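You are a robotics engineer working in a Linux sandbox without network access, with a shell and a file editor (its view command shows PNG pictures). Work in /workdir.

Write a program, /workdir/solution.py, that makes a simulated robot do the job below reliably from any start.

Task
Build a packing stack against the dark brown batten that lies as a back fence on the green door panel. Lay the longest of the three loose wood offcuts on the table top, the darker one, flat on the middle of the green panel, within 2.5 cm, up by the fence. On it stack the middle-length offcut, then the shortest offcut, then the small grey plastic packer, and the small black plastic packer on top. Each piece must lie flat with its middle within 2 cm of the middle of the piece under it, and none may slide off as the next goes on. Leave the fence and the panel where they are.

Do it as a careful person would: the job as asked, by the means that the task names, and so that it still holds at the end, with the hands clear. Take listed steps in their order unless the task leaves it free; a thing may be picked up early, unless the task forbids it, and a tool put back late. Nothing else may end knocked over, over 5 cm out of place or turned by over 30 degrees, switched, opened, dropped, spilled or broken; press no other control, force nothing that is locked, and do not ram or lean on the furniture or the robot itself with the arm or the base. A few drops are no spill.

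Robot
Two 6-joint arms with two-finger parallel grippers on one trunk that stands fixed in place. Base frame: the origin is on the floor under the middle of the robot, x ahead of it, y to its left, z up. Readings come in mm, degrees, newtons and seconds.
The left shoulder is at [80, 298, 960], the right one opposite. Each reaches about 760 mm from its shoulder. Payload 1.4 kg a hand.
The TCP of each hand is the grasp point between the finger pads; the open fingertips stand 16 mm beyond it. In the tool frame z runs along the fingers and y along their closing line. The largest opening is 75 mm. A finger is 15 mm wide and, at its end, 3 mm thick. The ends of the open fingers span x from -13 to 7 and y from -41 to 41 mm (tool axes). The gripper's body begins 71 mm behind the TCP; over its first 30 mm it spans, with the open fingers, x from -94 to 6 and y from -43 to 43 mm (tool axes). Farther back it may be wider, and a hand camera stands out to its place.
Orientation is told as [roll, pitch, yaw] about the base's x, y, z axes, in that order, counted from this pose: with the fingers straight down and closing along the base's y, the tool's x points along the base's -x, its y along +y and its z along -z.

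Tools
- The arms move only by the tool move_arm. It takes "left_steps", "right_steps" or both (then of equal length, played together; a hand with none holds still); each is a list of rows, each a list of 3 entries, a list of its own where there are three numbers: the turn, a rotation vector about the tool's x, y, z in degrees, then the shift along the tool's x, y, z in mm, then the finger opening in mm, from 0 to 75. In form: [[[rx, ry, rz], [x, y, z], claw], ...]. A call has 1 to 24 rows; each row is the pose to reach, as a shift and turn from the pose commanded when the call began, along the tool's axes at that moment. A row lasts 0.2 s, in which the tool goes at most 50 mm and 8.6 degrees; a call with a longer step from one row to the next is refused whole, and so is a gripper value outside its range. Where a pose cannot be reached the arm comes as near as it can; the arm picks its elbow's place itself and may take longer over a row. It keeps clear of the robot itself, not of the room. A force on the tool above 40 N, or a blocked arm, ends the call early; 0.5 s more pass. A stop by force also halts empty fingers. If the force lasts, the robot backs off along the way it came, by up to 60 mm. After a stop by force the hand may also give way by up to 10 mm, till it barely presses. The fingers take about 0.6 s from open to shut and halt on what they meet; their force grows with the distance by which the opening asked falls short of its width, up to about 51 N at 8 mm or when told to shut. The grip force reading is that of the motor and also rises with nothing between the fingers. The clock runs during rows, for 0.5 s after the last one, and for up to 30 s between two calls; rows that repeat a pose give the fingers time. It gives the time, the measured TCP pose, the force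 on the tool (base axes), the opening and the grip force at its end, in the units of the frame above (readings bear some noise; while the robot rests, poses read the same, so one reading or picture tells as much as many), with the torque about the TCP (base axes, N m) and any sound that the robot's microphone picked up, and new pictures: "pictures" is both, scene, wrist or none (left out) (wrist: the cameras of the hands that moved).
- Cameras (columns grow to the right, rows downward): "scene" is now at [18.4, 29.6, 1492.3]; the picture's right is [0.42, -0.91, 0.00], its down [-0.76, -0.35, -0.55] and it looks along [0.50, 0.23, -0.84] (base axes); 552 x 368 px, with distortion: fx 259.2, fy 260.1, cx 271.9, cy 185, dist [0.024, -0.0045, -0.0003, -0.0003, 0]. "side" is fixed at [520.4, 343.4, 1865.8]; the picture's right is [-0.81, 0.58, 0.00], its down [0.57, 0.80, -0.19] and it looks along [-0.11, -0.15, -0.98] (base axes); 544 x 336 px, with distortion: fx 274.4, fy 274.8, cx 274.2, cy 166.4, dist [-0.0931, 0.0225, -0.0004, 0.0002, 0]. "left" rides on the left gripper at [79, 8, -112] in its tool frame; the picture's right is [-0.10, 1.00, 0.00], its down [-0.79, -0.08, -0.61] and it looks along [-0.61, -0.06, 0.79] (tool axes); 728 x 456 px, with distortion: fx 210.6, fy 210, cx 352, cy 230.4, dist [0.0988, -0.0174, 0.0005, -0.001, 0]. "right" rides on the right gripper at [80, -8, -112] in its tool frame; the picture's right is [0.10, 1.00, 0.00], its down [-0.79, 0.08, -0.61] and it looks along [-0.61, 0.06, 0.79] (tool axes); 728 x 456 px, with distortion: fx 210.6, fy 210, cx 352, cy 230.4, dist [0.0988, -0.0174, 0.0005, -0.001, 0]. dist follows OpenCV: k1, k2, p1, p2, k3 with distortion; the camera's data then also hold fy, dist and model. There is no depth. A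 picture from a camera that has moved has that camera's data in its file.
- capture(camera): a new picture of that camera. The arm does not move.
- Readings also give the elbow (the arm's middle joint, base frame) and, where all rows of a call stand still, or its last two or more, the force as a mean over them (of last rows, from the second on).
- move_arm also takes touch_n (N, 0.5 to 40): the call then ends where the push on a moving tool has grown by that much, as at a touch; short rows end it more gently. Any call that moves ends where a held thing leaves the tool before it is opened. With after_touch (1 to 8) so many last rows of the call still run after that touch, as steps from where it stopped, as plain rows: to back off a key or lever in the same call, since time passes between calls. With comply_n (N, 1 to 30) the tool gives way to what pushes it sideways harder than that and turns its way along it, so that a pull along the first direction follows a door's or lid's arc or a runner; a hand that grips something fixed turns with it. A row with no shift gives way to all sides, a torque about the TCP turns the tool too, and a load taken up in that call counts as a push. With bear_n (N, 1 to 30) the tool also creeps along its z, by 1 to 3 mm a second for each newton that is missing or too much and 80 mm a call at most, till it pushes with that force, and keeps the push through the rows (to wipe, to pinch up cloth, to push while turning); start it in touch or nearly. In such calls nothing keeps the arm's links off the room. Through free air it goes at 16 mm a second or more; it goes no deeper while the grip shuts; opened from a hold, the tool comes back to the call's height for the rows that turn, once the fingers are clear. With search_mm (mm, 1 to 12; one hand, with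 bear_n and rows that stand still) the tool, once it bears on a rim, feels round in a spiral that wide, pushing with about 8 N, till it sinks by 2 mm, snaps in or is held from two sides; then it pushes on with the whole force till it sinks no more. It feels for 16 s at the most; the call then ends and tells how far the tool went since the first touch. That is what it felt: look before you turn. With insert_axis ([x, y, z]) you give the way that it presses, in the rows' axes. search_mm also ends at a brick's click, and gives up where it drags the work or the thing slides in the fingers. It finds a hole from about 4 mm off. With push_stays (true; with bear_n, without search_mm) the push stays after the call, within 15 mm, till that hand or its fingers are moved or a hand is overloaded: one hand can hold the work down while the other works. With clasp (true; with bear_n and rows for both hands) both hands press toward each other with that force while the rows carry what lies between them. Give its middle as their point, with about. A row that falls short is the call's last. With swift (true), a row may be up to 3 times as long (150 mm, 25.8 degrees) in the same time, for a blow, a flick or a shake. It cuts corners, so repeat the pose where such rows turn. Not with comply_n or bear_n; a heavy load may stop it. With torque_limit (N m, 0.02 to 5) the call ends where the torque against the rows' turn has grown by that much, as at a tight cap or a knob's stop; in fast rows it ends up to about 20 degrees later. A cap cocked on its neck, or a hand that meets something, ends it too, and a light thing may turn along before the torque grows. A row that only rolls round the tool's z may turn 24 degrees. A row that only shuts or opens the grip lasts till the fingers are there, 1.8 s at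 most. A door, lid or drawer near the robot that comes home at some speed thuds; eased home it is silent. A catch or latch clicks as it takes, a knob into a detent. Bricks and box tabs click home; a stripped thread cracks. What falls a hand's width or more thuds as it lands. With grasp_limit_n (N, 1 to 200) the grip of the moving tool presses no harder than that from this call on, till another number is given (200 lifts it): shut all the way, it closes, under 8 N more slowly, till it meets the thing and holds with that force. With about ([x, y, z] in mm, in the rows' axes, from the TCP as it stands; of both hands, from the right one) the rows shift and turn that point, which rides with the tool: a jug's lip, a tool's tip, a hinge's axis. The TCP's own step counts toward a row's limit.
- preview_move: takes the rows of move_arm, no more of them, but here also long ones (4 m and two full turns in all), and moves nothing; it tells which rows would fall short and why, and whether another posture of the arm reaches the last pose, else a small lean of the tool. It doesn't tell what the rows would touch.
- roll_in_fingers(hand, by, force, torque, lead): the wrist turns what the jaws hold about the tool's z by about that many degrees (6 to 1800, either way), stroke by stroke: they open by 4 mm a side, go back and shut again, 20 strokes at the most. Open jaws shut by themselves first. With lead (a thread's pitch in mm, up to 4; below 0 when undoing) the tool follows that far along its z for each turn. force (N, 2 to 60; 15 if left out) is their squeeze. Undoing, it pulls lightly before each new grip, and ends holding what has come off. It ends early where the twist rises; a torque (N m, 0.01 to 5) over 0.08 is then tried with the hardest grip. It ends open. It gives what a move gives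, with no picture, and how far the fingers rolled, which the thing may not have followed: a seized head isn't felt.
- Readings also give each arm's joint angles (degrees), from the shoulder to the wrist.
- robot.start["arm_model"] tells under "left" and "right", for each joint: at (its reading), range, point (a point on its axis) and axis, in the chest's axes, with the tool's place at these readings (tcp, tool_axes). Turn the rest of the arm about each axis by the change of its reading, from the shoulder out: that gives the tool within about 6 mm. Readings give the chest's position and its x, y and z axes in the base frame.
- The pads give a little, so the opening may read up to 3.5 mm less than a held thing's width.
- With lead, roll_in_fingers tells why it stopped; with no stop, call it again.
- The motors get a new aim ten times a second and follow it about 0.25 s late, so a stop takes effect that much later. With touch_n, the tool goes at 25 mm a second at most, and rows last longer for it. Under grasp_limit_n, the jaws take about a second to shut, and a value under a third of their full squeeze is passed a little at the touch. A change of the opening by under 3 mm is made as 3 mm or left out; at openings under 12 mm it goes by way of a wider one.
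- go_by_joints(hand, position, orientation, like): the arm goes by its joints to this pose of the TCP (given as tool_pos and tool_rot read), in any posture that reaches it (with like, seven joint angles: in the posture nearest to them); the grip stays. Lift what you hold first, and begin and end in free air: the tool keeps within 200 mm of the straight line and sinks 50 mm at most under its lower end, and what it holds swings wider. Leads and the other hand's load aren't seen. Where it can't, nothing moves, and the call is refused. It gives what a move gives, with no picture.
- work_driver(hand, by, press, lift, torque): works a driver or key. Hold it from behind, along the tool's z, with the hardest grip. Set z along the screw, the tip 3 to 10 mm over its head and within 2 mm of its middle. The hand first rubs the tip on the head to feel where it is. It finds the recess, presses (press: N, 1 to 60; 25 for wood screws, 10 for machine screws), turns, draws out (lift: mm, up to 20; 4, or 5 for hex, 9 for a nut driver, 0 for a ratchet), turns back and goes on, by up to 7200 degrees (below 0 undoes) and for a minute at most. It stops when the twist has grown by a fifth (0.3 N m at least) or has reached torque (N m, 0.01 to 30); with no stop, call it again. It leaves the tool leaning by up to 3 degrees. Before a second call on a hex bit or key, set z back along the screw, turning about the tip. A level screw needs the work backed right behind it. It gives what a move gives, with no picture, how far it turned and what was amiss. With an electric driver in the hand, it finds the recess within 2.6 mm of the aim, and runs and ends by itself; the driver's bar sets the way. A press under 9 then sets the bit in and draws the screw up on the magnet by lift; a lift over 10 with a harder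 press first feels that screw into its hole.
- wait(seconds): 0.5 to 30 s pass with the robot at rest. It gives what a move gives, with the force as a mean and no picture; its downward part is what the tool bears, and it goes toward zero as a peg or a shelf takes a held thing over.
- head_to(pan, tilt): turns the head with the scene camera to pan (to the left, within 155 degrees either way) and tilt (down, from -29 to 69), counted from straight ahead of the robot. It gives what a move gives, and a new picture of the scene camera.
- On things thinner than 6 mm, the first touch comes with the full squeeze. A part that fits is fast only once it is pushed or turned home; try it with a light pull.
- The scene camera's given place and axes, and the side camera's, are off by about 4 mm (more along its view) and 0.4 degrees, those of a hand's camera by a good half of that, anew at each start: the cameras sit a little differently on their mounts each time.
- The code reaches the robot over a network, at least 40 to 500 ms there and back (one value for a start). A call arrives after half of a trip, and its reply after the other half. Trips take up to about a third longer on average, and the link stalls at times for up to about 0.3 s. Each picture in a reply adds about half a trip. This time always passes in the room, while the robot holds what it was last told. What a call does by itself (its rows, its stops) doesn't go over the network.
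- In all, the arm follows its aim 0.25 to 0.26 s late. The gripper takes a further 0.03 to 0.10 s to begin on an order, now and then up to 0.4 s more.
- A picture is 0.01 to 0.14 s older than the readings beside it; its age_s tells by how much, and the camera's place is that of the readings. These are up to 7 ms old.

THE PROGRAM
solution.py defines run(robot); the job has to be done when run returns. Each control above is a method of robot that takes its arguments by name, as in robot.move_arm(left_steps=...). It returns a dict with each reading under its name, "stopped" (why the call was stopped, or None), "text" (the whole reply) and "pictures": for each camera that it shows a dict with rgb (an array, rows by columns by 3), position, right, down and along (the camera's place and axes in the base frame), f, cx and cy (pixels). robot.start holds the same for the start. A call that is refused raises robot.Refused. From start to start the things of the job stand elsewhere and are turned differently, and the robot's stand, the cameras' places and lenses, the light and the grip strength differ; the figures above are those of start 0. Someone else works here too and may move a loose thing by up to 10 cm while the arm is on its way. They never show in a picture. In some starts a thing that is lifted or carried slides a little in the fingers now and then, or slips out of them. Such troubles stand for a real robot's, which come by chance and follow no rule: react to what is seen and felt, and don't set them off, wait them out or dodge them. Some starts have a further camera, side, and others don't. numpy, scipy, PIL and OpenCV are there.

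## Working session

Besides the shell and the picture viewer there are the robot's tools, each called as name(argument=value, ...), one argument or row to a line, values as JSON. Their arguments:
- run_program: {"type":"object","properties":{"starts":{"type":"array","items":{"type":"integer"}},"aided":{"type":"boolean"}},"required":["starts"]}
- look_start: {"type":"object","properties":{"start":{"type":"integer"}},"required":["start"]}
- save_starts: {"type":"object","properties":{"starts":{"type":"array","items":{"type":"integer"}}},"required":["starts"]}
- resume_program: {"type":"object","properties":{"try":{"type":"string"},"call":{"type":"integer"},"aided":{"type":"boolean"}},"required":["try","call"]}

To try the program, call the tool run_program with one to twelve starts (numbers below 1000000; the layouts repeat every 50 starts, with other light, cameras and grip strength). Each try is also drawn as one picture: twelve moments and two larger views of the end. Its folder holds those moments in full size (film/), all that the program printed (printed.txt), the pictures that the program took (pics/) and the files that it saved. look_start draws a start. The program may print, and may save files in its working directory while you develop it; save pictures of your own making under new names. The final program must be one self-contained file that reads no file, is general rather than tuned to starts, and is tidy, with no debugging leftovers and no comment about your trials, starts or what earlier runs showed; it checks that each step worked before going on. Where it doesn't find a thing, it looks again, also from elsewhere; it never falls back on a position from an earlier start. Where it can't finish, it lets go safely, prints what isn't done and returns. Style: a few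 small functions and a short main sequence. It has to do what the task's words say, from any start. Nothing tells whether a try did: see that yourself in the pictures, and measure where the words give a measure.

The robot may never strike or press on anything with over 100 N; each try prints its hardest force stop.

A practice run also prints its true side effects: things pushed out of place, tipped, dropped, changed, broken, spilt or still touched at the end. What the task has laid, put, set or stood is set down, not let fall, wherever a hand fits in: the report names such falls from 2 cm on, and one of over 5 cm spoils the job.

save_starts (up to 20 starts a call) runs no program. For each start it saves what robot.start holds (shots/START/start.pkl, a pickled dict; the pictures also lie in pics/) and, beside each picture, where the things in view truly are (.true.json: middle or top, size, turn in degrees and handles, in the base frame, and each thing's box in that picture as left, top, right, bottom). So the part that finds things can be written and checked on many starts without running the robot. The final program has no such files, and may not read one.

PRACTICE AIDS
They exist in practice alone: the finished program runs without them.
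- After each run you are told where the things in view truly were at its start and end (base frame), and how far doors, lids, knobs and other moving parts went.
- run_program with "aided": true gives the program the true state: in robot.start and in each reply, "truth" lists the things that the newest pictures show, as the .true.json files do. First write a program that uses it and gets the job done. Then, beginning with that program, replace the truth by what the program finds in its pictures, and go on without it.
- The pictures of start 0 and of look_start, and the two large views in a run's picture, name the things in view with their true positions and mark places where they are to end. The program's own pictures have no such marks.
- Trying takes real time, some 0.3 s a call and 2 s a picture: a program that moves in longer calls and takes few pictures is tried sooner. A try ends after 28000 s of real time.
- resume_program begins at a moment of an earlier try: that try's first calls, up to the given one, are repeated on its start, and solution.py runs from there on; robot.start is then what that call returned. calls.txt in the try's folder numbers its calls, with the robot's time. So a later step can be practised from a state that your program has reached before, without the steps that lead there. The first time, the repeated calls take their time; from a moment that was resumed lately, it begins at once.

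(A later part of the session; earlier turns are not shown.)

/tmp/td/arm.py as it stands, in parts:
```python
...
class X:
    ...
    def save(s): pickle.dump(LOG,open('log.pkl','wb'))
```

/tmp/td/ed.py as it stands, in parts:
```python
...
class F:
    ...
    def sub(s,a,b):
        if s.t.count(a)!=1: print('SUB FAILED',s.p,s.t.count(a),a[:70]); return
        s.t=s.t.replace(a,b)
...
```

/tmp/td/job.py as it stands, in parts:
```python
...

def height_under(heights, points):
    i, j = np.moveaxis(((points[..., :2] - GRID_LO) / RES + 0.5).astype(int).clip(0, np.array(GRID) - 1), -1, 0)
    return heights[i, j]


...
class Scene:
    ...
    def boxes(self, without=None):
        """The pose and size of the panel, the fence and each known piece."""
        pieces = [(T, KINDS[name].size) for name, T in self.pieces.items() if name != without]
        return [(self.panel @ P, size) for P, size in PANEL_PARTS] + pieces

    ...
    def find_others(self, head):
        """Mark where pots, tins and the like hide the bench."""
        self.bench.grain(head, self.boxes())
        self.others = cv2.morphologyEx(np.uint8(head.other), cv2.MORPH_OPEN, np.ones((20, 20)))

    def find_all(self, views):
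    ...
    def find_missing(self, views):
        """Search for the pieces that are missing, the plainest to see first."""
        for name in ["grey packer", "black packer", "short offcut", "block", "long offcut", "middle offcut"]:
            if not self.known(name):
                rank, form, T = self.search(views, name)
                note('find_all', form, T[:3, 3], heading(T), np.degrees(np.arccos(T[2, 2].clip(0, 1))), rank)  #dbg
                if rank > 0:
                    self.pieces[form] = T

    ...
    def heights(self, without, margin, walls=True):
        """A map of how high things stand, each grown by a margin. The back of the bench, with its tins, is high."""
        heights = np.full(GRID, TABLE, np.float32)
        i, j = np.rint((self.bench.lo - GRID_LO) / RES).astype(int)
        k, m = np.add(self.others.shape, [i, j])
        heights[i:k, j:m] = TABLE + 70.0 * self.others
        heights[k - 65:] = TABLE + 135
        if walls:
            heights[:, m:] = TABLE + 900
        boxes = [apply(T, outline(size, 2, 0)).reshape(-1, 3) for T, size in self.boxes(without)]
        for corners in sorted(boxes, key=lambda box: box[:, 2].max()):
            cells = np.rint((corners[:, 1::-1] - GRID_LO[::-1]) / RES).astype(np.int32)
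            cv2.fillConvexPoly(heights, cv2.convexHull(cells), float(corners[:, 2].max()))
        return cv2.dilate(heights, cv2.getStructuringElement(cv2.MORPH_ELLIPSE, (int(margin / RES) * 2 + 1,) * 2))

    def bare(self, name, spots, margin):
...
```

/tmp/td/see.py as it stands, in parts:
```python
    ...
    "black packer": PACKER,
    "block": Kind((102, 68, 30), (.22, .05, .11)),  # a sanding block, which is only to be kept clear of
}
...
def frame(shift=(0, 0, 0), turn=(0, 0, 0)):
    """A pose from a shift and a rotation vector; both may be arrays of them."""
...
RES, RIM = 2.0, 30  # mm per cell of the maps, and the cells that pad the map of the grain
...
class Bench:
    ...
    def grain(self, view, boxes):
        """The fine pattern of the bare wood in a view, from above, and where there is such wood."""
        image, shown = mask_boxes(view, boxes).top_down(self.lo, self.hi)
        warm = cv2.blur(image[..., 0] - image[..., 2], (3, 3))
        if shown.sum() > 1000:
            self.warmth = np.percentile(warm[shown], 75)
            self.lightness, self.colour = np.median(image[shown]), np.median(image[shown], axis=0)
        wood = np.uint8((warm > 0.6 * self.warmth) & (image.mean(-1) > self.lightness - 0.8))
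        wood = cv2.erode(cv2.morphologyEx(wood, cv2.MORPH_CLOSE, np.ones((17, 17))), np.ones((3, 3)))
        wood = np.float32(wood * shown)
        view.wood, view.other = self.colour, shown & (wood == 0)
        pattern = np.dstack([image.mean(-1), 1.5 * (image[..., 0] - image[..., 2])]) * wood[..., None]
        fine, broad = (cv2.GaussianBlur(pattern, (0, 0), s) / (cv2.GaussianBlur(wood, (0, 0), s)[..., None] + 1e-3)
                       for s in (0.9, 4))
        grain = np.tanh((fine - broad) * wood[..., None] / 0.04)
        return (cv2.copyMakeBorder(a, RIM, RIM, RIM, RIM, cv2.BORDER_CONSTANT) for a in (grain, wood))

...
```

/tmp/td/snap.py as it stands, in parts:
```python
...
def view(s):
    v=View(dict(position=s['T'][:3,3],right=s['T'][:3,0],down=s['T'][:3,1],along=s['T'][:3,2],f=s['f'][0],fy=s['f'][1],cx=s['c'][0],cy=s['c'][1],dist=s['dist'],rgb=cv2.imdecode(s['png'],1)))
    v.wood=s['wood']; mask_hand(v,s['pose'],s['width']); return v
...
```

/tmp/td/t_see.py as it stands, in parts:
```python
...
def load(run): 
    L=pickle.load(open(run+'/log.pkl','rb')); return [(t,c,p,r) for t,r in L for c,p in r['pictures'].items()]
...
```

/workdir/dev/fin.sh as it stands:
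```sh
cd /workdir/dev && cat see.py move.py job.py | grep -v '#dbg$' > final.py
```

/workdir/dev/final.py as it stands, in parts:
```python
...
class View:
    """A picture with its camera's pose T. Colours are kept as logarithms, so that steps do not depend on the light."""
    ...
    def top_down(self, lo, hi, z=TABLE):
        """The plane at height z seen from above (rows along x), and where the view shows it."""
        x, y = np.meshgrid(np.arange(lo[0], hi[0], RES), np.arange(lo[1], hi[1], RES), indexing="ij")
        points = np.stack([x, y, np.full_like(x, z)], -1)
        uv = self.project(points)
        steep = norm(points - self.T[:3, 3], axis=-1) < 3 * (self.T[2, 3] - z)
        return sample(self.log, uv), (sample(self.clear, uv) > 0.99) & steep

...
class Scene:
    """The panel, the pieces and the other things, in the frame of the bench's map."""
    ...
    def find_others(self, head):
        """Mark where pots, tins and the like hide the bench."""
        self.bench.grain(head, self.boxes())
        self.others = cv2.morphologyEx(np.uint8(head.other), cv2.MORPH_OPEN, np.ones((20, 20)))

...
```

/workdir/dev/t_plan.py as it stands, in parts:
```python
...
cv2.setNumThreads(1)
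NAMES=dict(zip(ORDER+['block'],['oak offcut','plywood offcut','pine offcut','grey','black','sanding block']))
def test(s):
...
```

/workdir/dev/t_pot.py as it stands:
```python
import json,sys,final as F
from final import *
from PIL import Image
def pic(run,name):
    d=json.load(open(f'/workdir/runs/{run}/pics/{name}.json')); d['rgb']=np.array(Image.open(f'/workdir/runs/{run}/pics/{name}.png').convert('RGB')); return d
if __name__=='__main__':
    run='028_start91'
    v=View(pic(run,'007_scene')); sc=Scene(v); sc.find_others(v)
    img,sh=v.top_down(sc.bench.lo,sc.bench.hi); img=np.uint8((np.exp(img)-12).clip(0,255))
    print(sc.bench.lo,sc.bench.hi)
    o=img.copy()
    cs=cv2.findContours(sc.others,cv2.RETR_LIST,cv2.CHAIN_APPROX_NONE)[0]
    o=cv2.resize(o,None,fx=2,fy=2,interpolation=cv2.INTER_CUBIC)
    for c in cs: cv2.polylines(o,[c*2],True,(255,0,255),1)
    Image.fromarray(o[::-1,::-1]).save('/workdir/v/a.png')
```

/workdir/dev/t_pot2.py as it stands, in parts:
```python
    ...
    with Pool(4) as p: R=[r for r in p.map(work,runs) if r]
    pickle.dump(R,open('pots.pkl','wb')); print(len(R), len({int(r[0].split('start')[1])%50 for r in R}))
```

```bash
cd /workdir/dev; export OMP_NUM_THREADS=1 OPENBLAS_NUM_THREADS=1; cat > t_pot3.py <<'E'
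import pickle
from t_pot import *
R=pickle.load(open('pots.pkl','rb'))
seen=set(); tiles=[]
for run,n,panel,lo,hi in R[::-1]:
    k=int(run.split('start')[1])%50
    if k in seen: continue
    seen.add(k)
    v=View(pic(run,n[0])); sc=Scene(v); sc.find_others(v)
    img,sh=v.top_down(sc.bench.lo,sc.bench.hi); o=np.uint8((np.exp(img)-12).clip(0,255))
    cs=cv2.findContours(sc.others,cv2.RETR_LIST,cv2.CHAIN_APPROX_NONE)[0]
    for c in cs: cv2.polylines(o,[c],True,(255,0,255),1)
    o=np.ascontiguousarray(o[::-1,::-1][:150,120:440]); cv2.putText(o,run[9:],(2,145),0,0.5,(255,255,255),1); tiles.append(o)
M=np.vstack([np.hstack(tiles[i:i+5]) for i in range(0,50,5)])
Image.fromarray(M).save('/workdir/v/a.png')
E
time python3 t_pot3.py
```

```text
real	0m16.885s
user	0m16.242s
sys	0m1.147s
```

View /workdir/v/a.png

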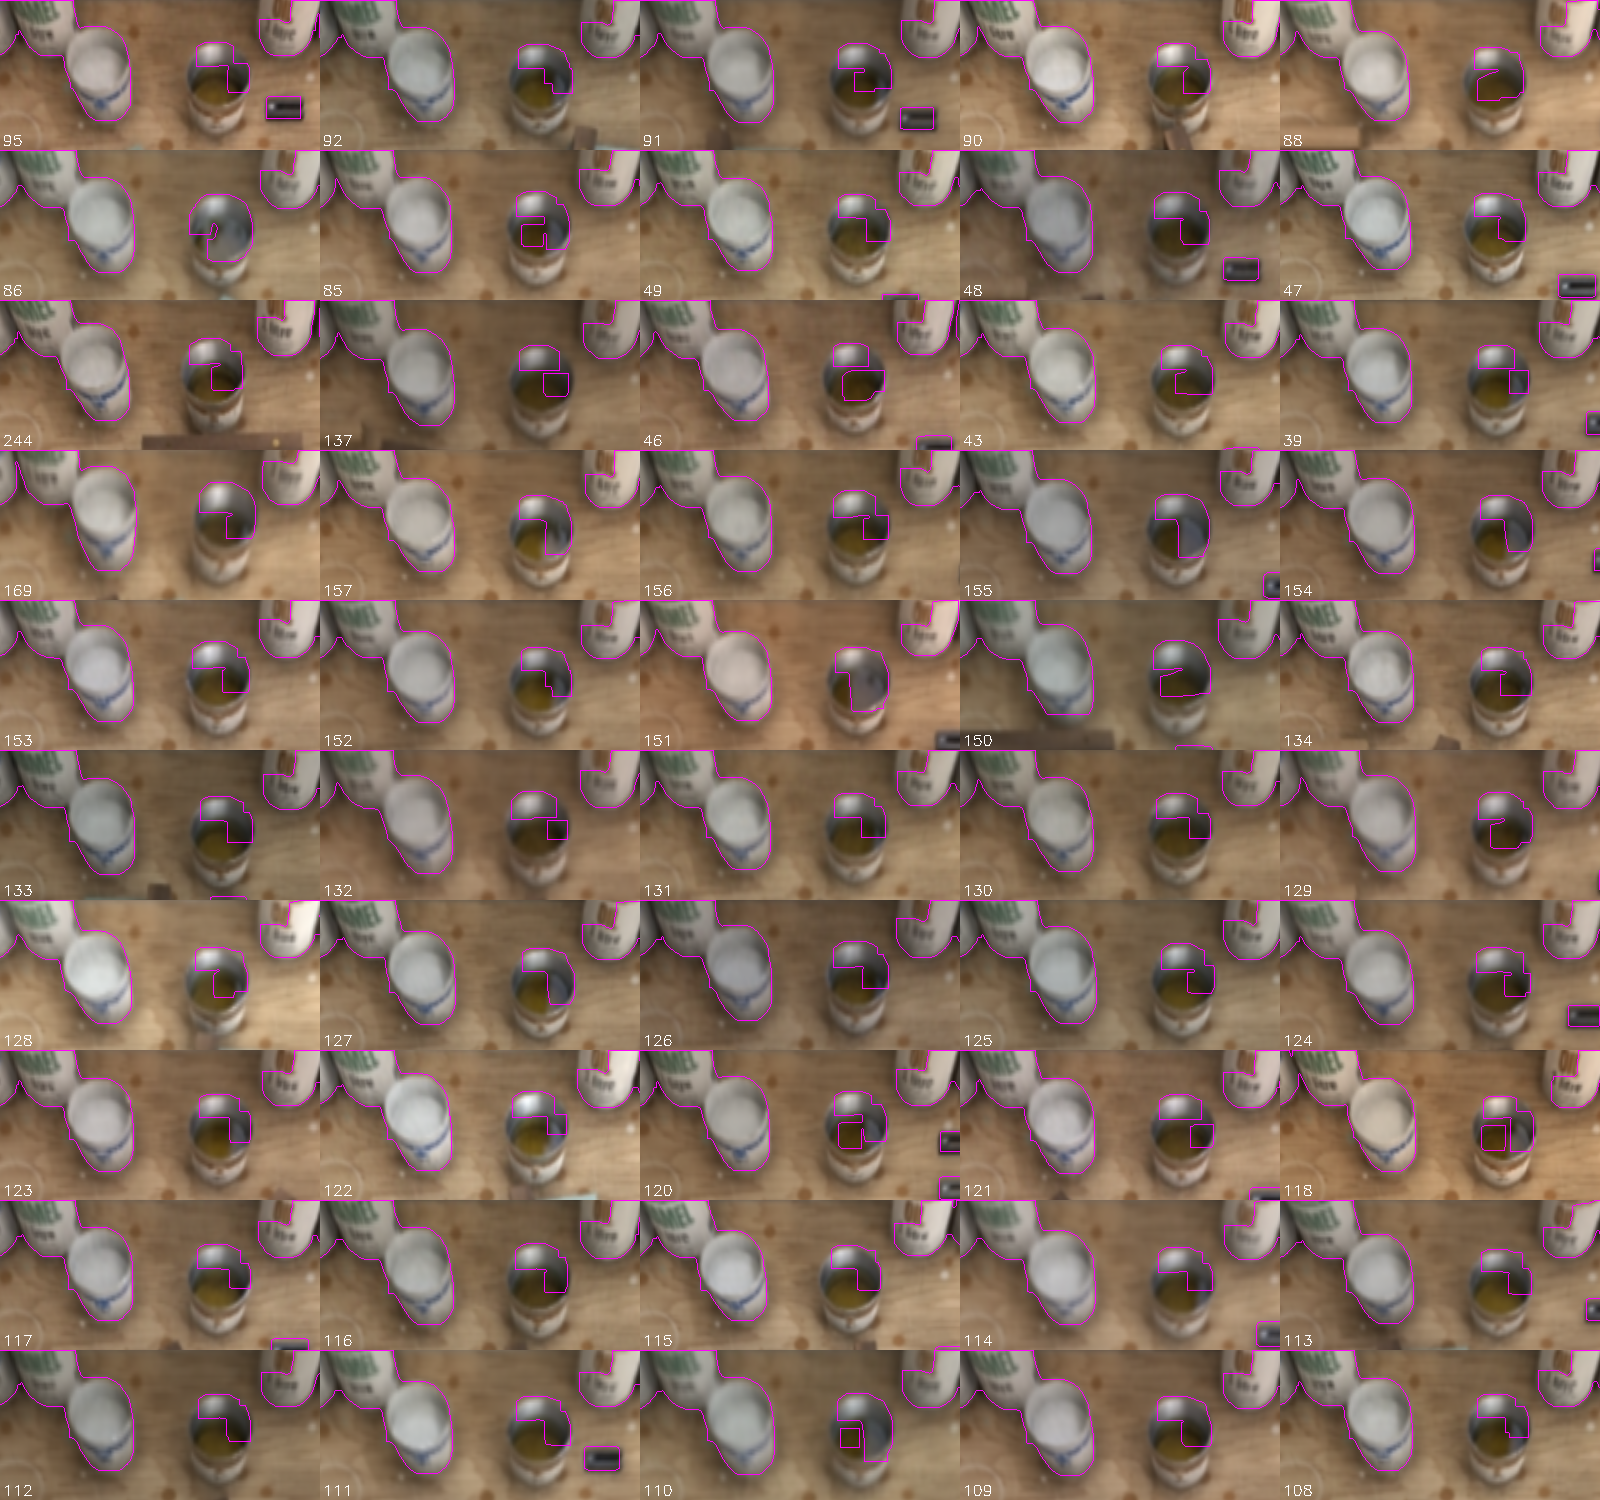

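```bash
cd /workdir/dev; export OMP_NUM_THREADS=1 OPENBLAS_NUM_THREADS=1; cat > t_pot4.py <<'E'
import pickle
from t_pot import *
R=pickle.load(open('pots.pkl','rb'))
tiles=[]
for run,n,panel,lo,hi in R[::-1][:40:4]:
    v=View(pic(run,n[0])); sc=Scene(v); sc.find_others(v)
    img,sh=v.top_down(sc.bench.lo,sc.bench.hi); o=np.uint8((np.exp(img)-12).clip(0,255))
    warm=cv2.blur(img[...,0]-img[...,2],(3,3))/sc.bench.warmth
    light=img.mean(-1)-sc.bench.lightness
    g=np.sqrt((cv2.Sobel(img,-1,1,0)**2+cv2.Sobel(img,-1,0,1)**2).sum(-1))/8
    ims=[o,np.uint8(np.dstack([(warm*150).clip(0,255)]*3)),np.uint8(np.dstack([(128+light*128).clip(0,255)]*3)),np.uint8(np.dstack([(g*1500).clip(0,255)]*3)),np.uint8(np.dstack([warm<0.6,warm<0.75,light<-0.6])*255)]
    tiles.append(np.hstack([a[::-1,::-1][:160,120:440] for a in ims]))
Image.fromarray(np.vstack(tiles)).save('/workdir/v/a.png')
E
time python3 t_pot4.py
```

```text
real	0m4.340s
user	0m4.141s
sys	0m0.301s
```

View /workdir/v/a.png

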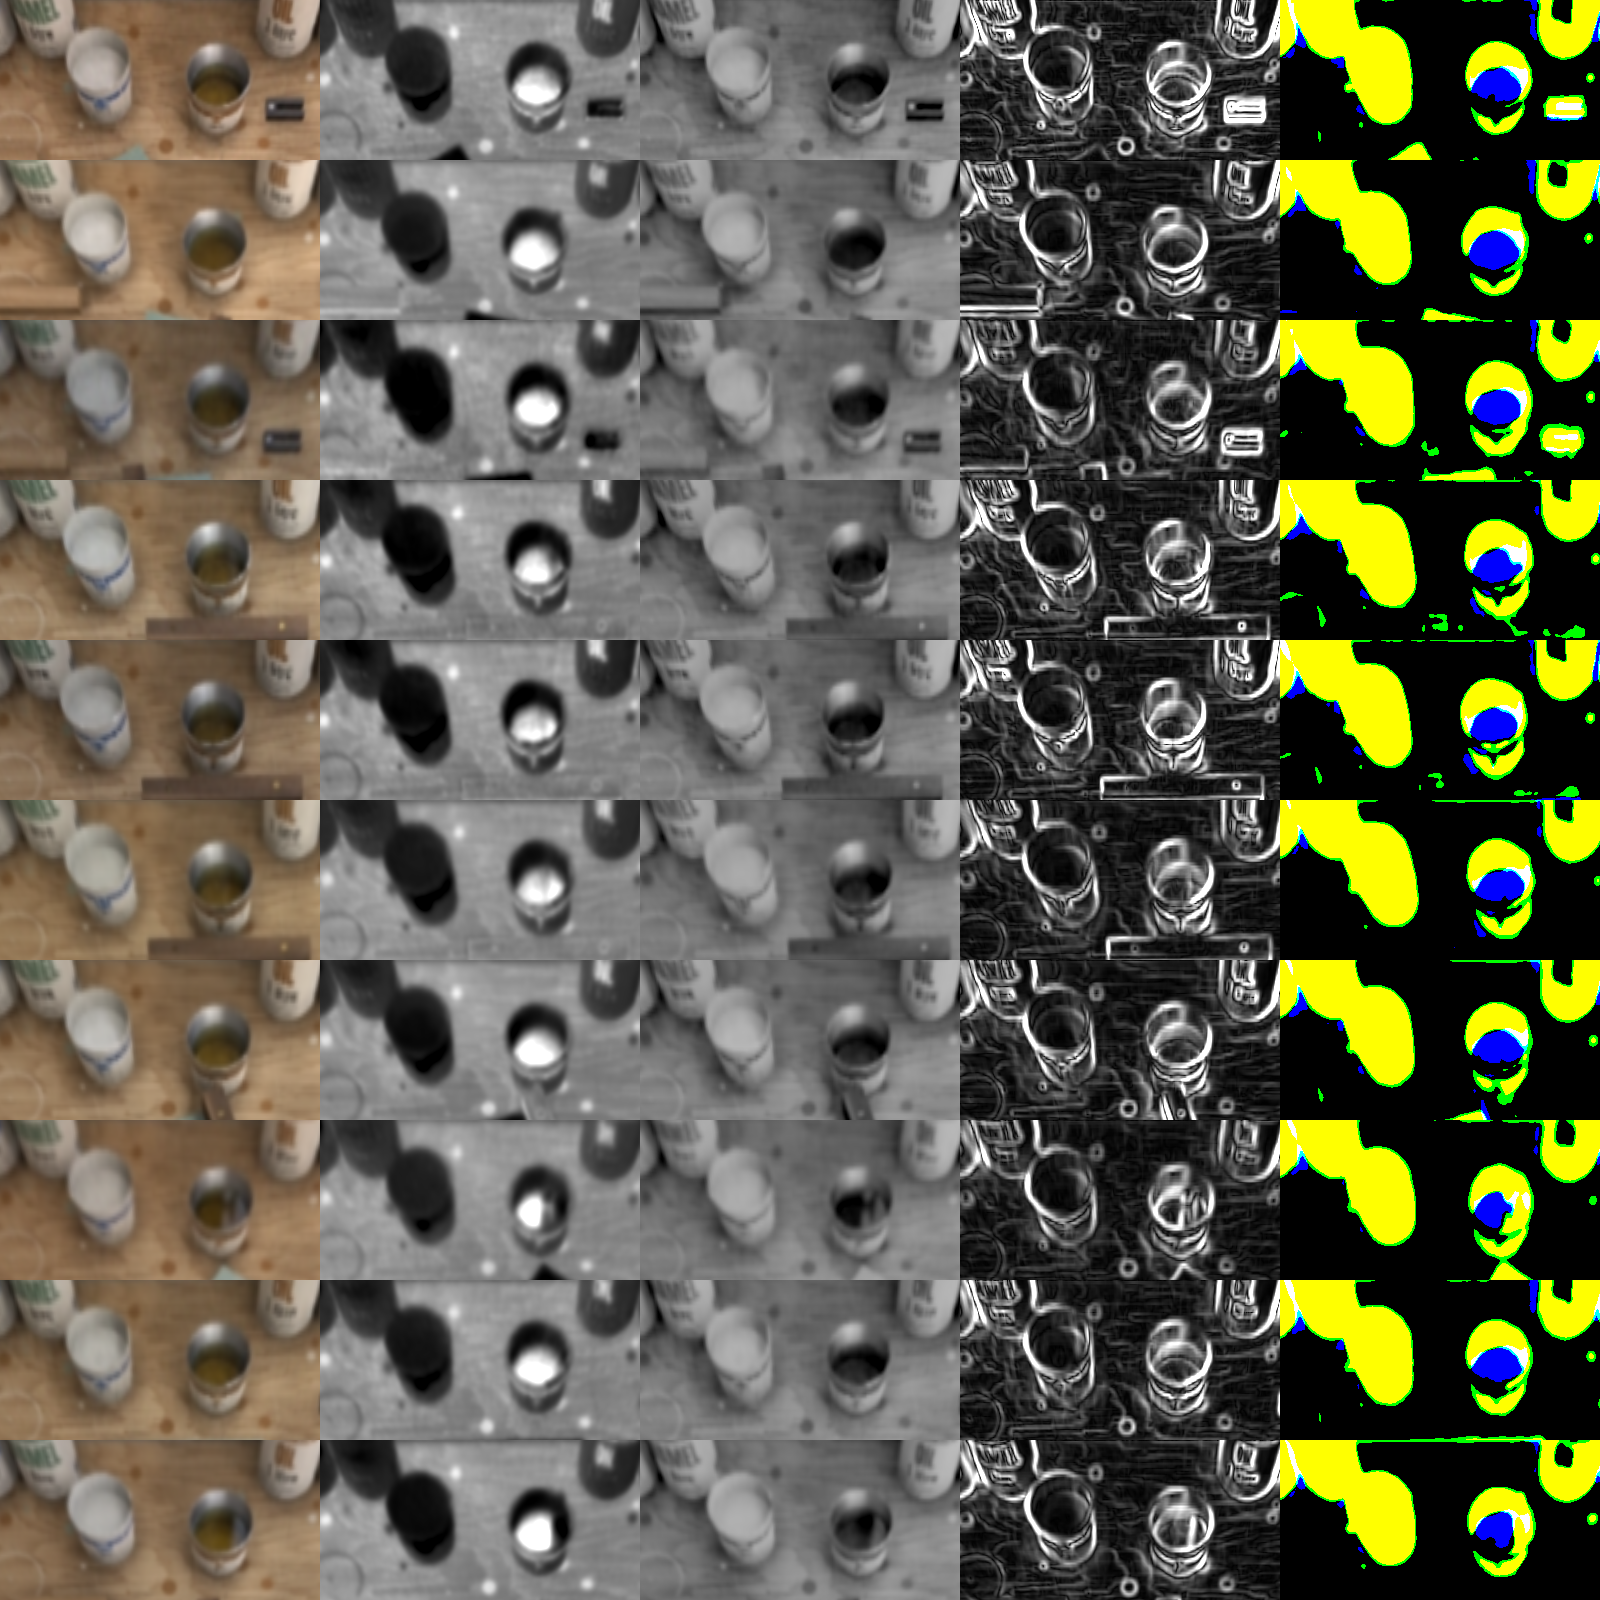

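save_starts(
  starts=[35,36,38,39,40,41,42,43,44,45,46,47,48,49],
)

```text
shots/35: start.pkl, pics/000_scene.true.json, pics/000_right.true.json, pics/000_left.true.json, pics/000_side.true.json
shots/36: start.pkl, pics/000_scene.true.json, pics/000_right.true.json, pics/000_left.true.json, pics/000_side.true.json
shots/38: start.pkl, pics/000_scene.true.json, pics/000_right.true.json, pics/000_left.true.json, pics/000_side.true.json
shots/39: start.pkl, pics/000_scene.true.json, pics/000_right.true.json, pics/000_left.true.json, pics/000_side.true.json
shots/40: start.pkl, pics/000_scene.true.json, pics/000_right.true.json, pics/000_left.true.json, pics/000_side.true.json
shots/41: start.pkl, pics/000_scene.true.json, pics/000_right.true.json, pics/000_left.true.json, pics/000_side.true.json
shots/42: start.pkl, pics/000_scene.true.json, pics/000_right.true.json, pics/000_left.true.json, pics/000_side.true.json
shots/43: start.pkl, pics/000_scene.true.json, pics/000_right.true.json, pics/000_left.true.json, pics/000_side.true.json
shots/44: start.pkl, pics/000_scene.true.json, pics/000_right.true.json, pics/000_left.true.json, pics/000_side.true.json
shots/45: start.pkl, pics/000_scene.true.json, pics/000_right.true.json, pics/000_left.true.json, pics/000_side.true.json
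shots/46: start.pkl, pics/000_scene.true.json, pics/000_right.true.json, pics/000_left.true.json, pics/000_side.true.json
shots/47: start.pkl, pics/000_scene.true.json, pics/000_right.true.json, pics/000_left.true.json, pics/000_side.true.json
shots/48: start.pkl, pics/000_scene.true.json, pics/000_right.true.json, pics/000_left.true.json, pics/000_side.true.json
shots/49: start.pkl, pics/000_scene.true.json, pics/000_right.true.json, pics/000_left.true.json, pics/000_side.true.json
```

```bash
cd /workdir/dev; mkdir -p bak_028; cp see.py move.py job.py final.py bak_028/; cat ed.py; ls ../shots/0 ../shots/0/pics
```

```text
"""Editing helpers: failures are reported, the rest is still applied."""
class F:
    def __init__(s,p): s.p=p; s.t=open(p).read()
    def __enter__(s): return s
    def __exit__(s,*a): open(s.p,'w').write(s.t)
    def sub(s,a,b):
        if s.t.count(a)!=1: print('SUB FAILED',s.p,s.t.count(a),a[:70]); return
        s.t=s.t.replace(a,b)
    def block(s,start,end,new):
        try: i=s.t.index(start); j=s.t.index(end,i+1) if end else len(s.t)
        except ValueError: print('BLOCK FAILED',s.p,start,end); open('failed_block.txt','a').write(new); return
        s.t=s.t[:i]+new+s.t[j:]
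../shots/0:
pics
start.pkl

../shots/0/pics:
000_left.json
000_left.png
000_left.true.json
000_right.json
000_right.png
000_right.true.json
000_scene.json
000_scene.png
000_scene.true.json
000_side.json
000_side.png
000_side.true.json
```

```bash
cd /workdir; md5sum solution.py dev/final.py dev/bak_028/*; ls shots | wc -l
```

```text
a1a164797e26a886052796b510a98648  solution.py
a1a164797e26a886052796b510a98648  dev/final.py
a1a164797e26a886052796b510a98648  dev/bak_028/final.py
a891aa3e8ddd8bd29accd1b052bfc676  dev/bak_028/job.py
92e2a63c51f97d49e08abe08167fcbd0  dev/bak_028/move.py
d20dce17c07714e92f51a0476724fde3  dev/bak_028/see.py
50
```

```bash
cd /workdir/dev; export OMP_NUM_THREADS=1 OPENBLAS_NUM_THREADS=1; cat > e.py <<'E'
from ed import F
with F('see.py') as s:
    s.sub('''        wood = cv2.erode(cv2.morphologyEx(wood, cv2.MORPH_CLOSE, np.ones((17, 17))), np.ones((3, 3)))
        wood = np.float32(wood * shown)
        view.wood, view.other = self.colour, shown & (wood == 0)
''','''        view.wood, view.other = self.colour, shown & ((wood == 0) | (abs(warm / self.warmth - 1.05) > 0.37))
        wood = cv2.erode(cv2.morphologyEx(wood, cv2.MORPH_CLOSE, np.ones((17, 17))), np.ones((3, 3)))
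        wood = np.float32(wood * shown)
''')
with F('job.py') as s:
    s.sub('''        """Mark where pots, tins and the like hide the bench."""
        self.bench.grain(head, self.boxes())
        self.others = cv2.morphologyEx(np.uint8(head.other), cv2.MORPH_OPEN, np.ones((20, 20)))
''','''        """Mark where pots, tins and the like hide the bench, with their wood-coloured parts but without paint specks."""
        self.bench.grain(head, self.boxes())
        self.others = np.uint8(head.other)
        for step, radius in ((cv2.MORPH_OPEN, 3), (cv2.MORPH_CLOSE, 16), (cv2.MORPH_OPEN, 24)):
            self.others = cv2.morphologyEx(self.others, step, disc(radius))
''')
    s.sub('''        return cv2.dilate(heights, cv2.getStructuringElement(cv2.MORPH_ELLIPSE, (int(margin / RES) * 2 + 1,) * 2))
''','''        return cv2.dilate(heights, disc(margin))
''')
    s.sub('''def height_under(heights, points):''','''def disc(radius):
    return cv2.getStructuringElement(cv2.MORPH_ELLIPSE, (int(radius / RES) * 2 + 1,) * 2)


def height_under(heights, points):''')
E
python3 e.py; sh fin.sh
cat > t_pot5.py <<'E'
import pickle,glob
from t_pot import *
NAMES={'oak offcut':['long offcut'],'plywood offcut':['middle offcut'],'pine offcut':['short offcut'],'packer':['grey packer','black packer'],'sanding block':['block']}
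def truth(k):
    best={}
    for f in sorted(glob.glob(f'/workdir/shots/{k}/pics/*.true.json')):
        for t in json.load(open(f))['things']:
            if t['name'] in NAMES: best[(t['name'],tuple(t['centre']))]=t
    out={}
    for (n,c),t in best.items():
        for m in NAMES[n]:
            if m not in out: out[m]=frame(t['centre'],[0,0,t['yaw']]); break
    return out
def scene(run,n,mod=F):
    k=int(run.split('start')[1])%50
    v=mod.View(pic(run,n[0])); sc=mod.Scene(v); sc.find_others(v); sc.pieces=truth(k); sc.find_others(v)
    return sc,v
def layouts():
    R=pickle.load(open('pots.pkl','rb')); seen={}
    for r in R[::-1]: seen.setdefault(int(r[0].split('start')[1])%50,r)
    return [seen[k] for k in sorted(seen)]
if __name__=='__main__':
    tiles=[]
    for run,n,*_ in layouts():
        sc,v=scene(run,n)
        if len(sc.pieces)<6: print(run,list(sc.pieces))
        img,sh=v.top_down(sc.bench.lo,sc.bench.hi); o=np.uint8((np.exp(img)-12).clip(0,255))
        for c in cv2.findContours(sc.others,cv2.RETR_LIST,cv2.CHAIN_APPROX_NONE)[0]: cv2.polylines(o,[c],True,(255,0,255),2)
        o=cv2.resize(np.ascontiguousarray(o[::-1,::-1]),(320,166),interpolation=cv2.INTER_AREA); cv2.putText(o,run[9:],(2,160),0,0.5,(255,255,255),1); tiles.append(o)
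    Image.fromarray(np.vstack([np.hstack(tiles[i:i+5]) for i in range(0,50,5)])).save('/workdir/v/a.png')
E
time python3 t_pot5.py
```

```text
023_start120 ['long offcut', 'middle offcut', 'short offcut', 'grey packer', 'black packer']
real	0m21.347s
user	0m20.245s
sys	0m1.489s
```

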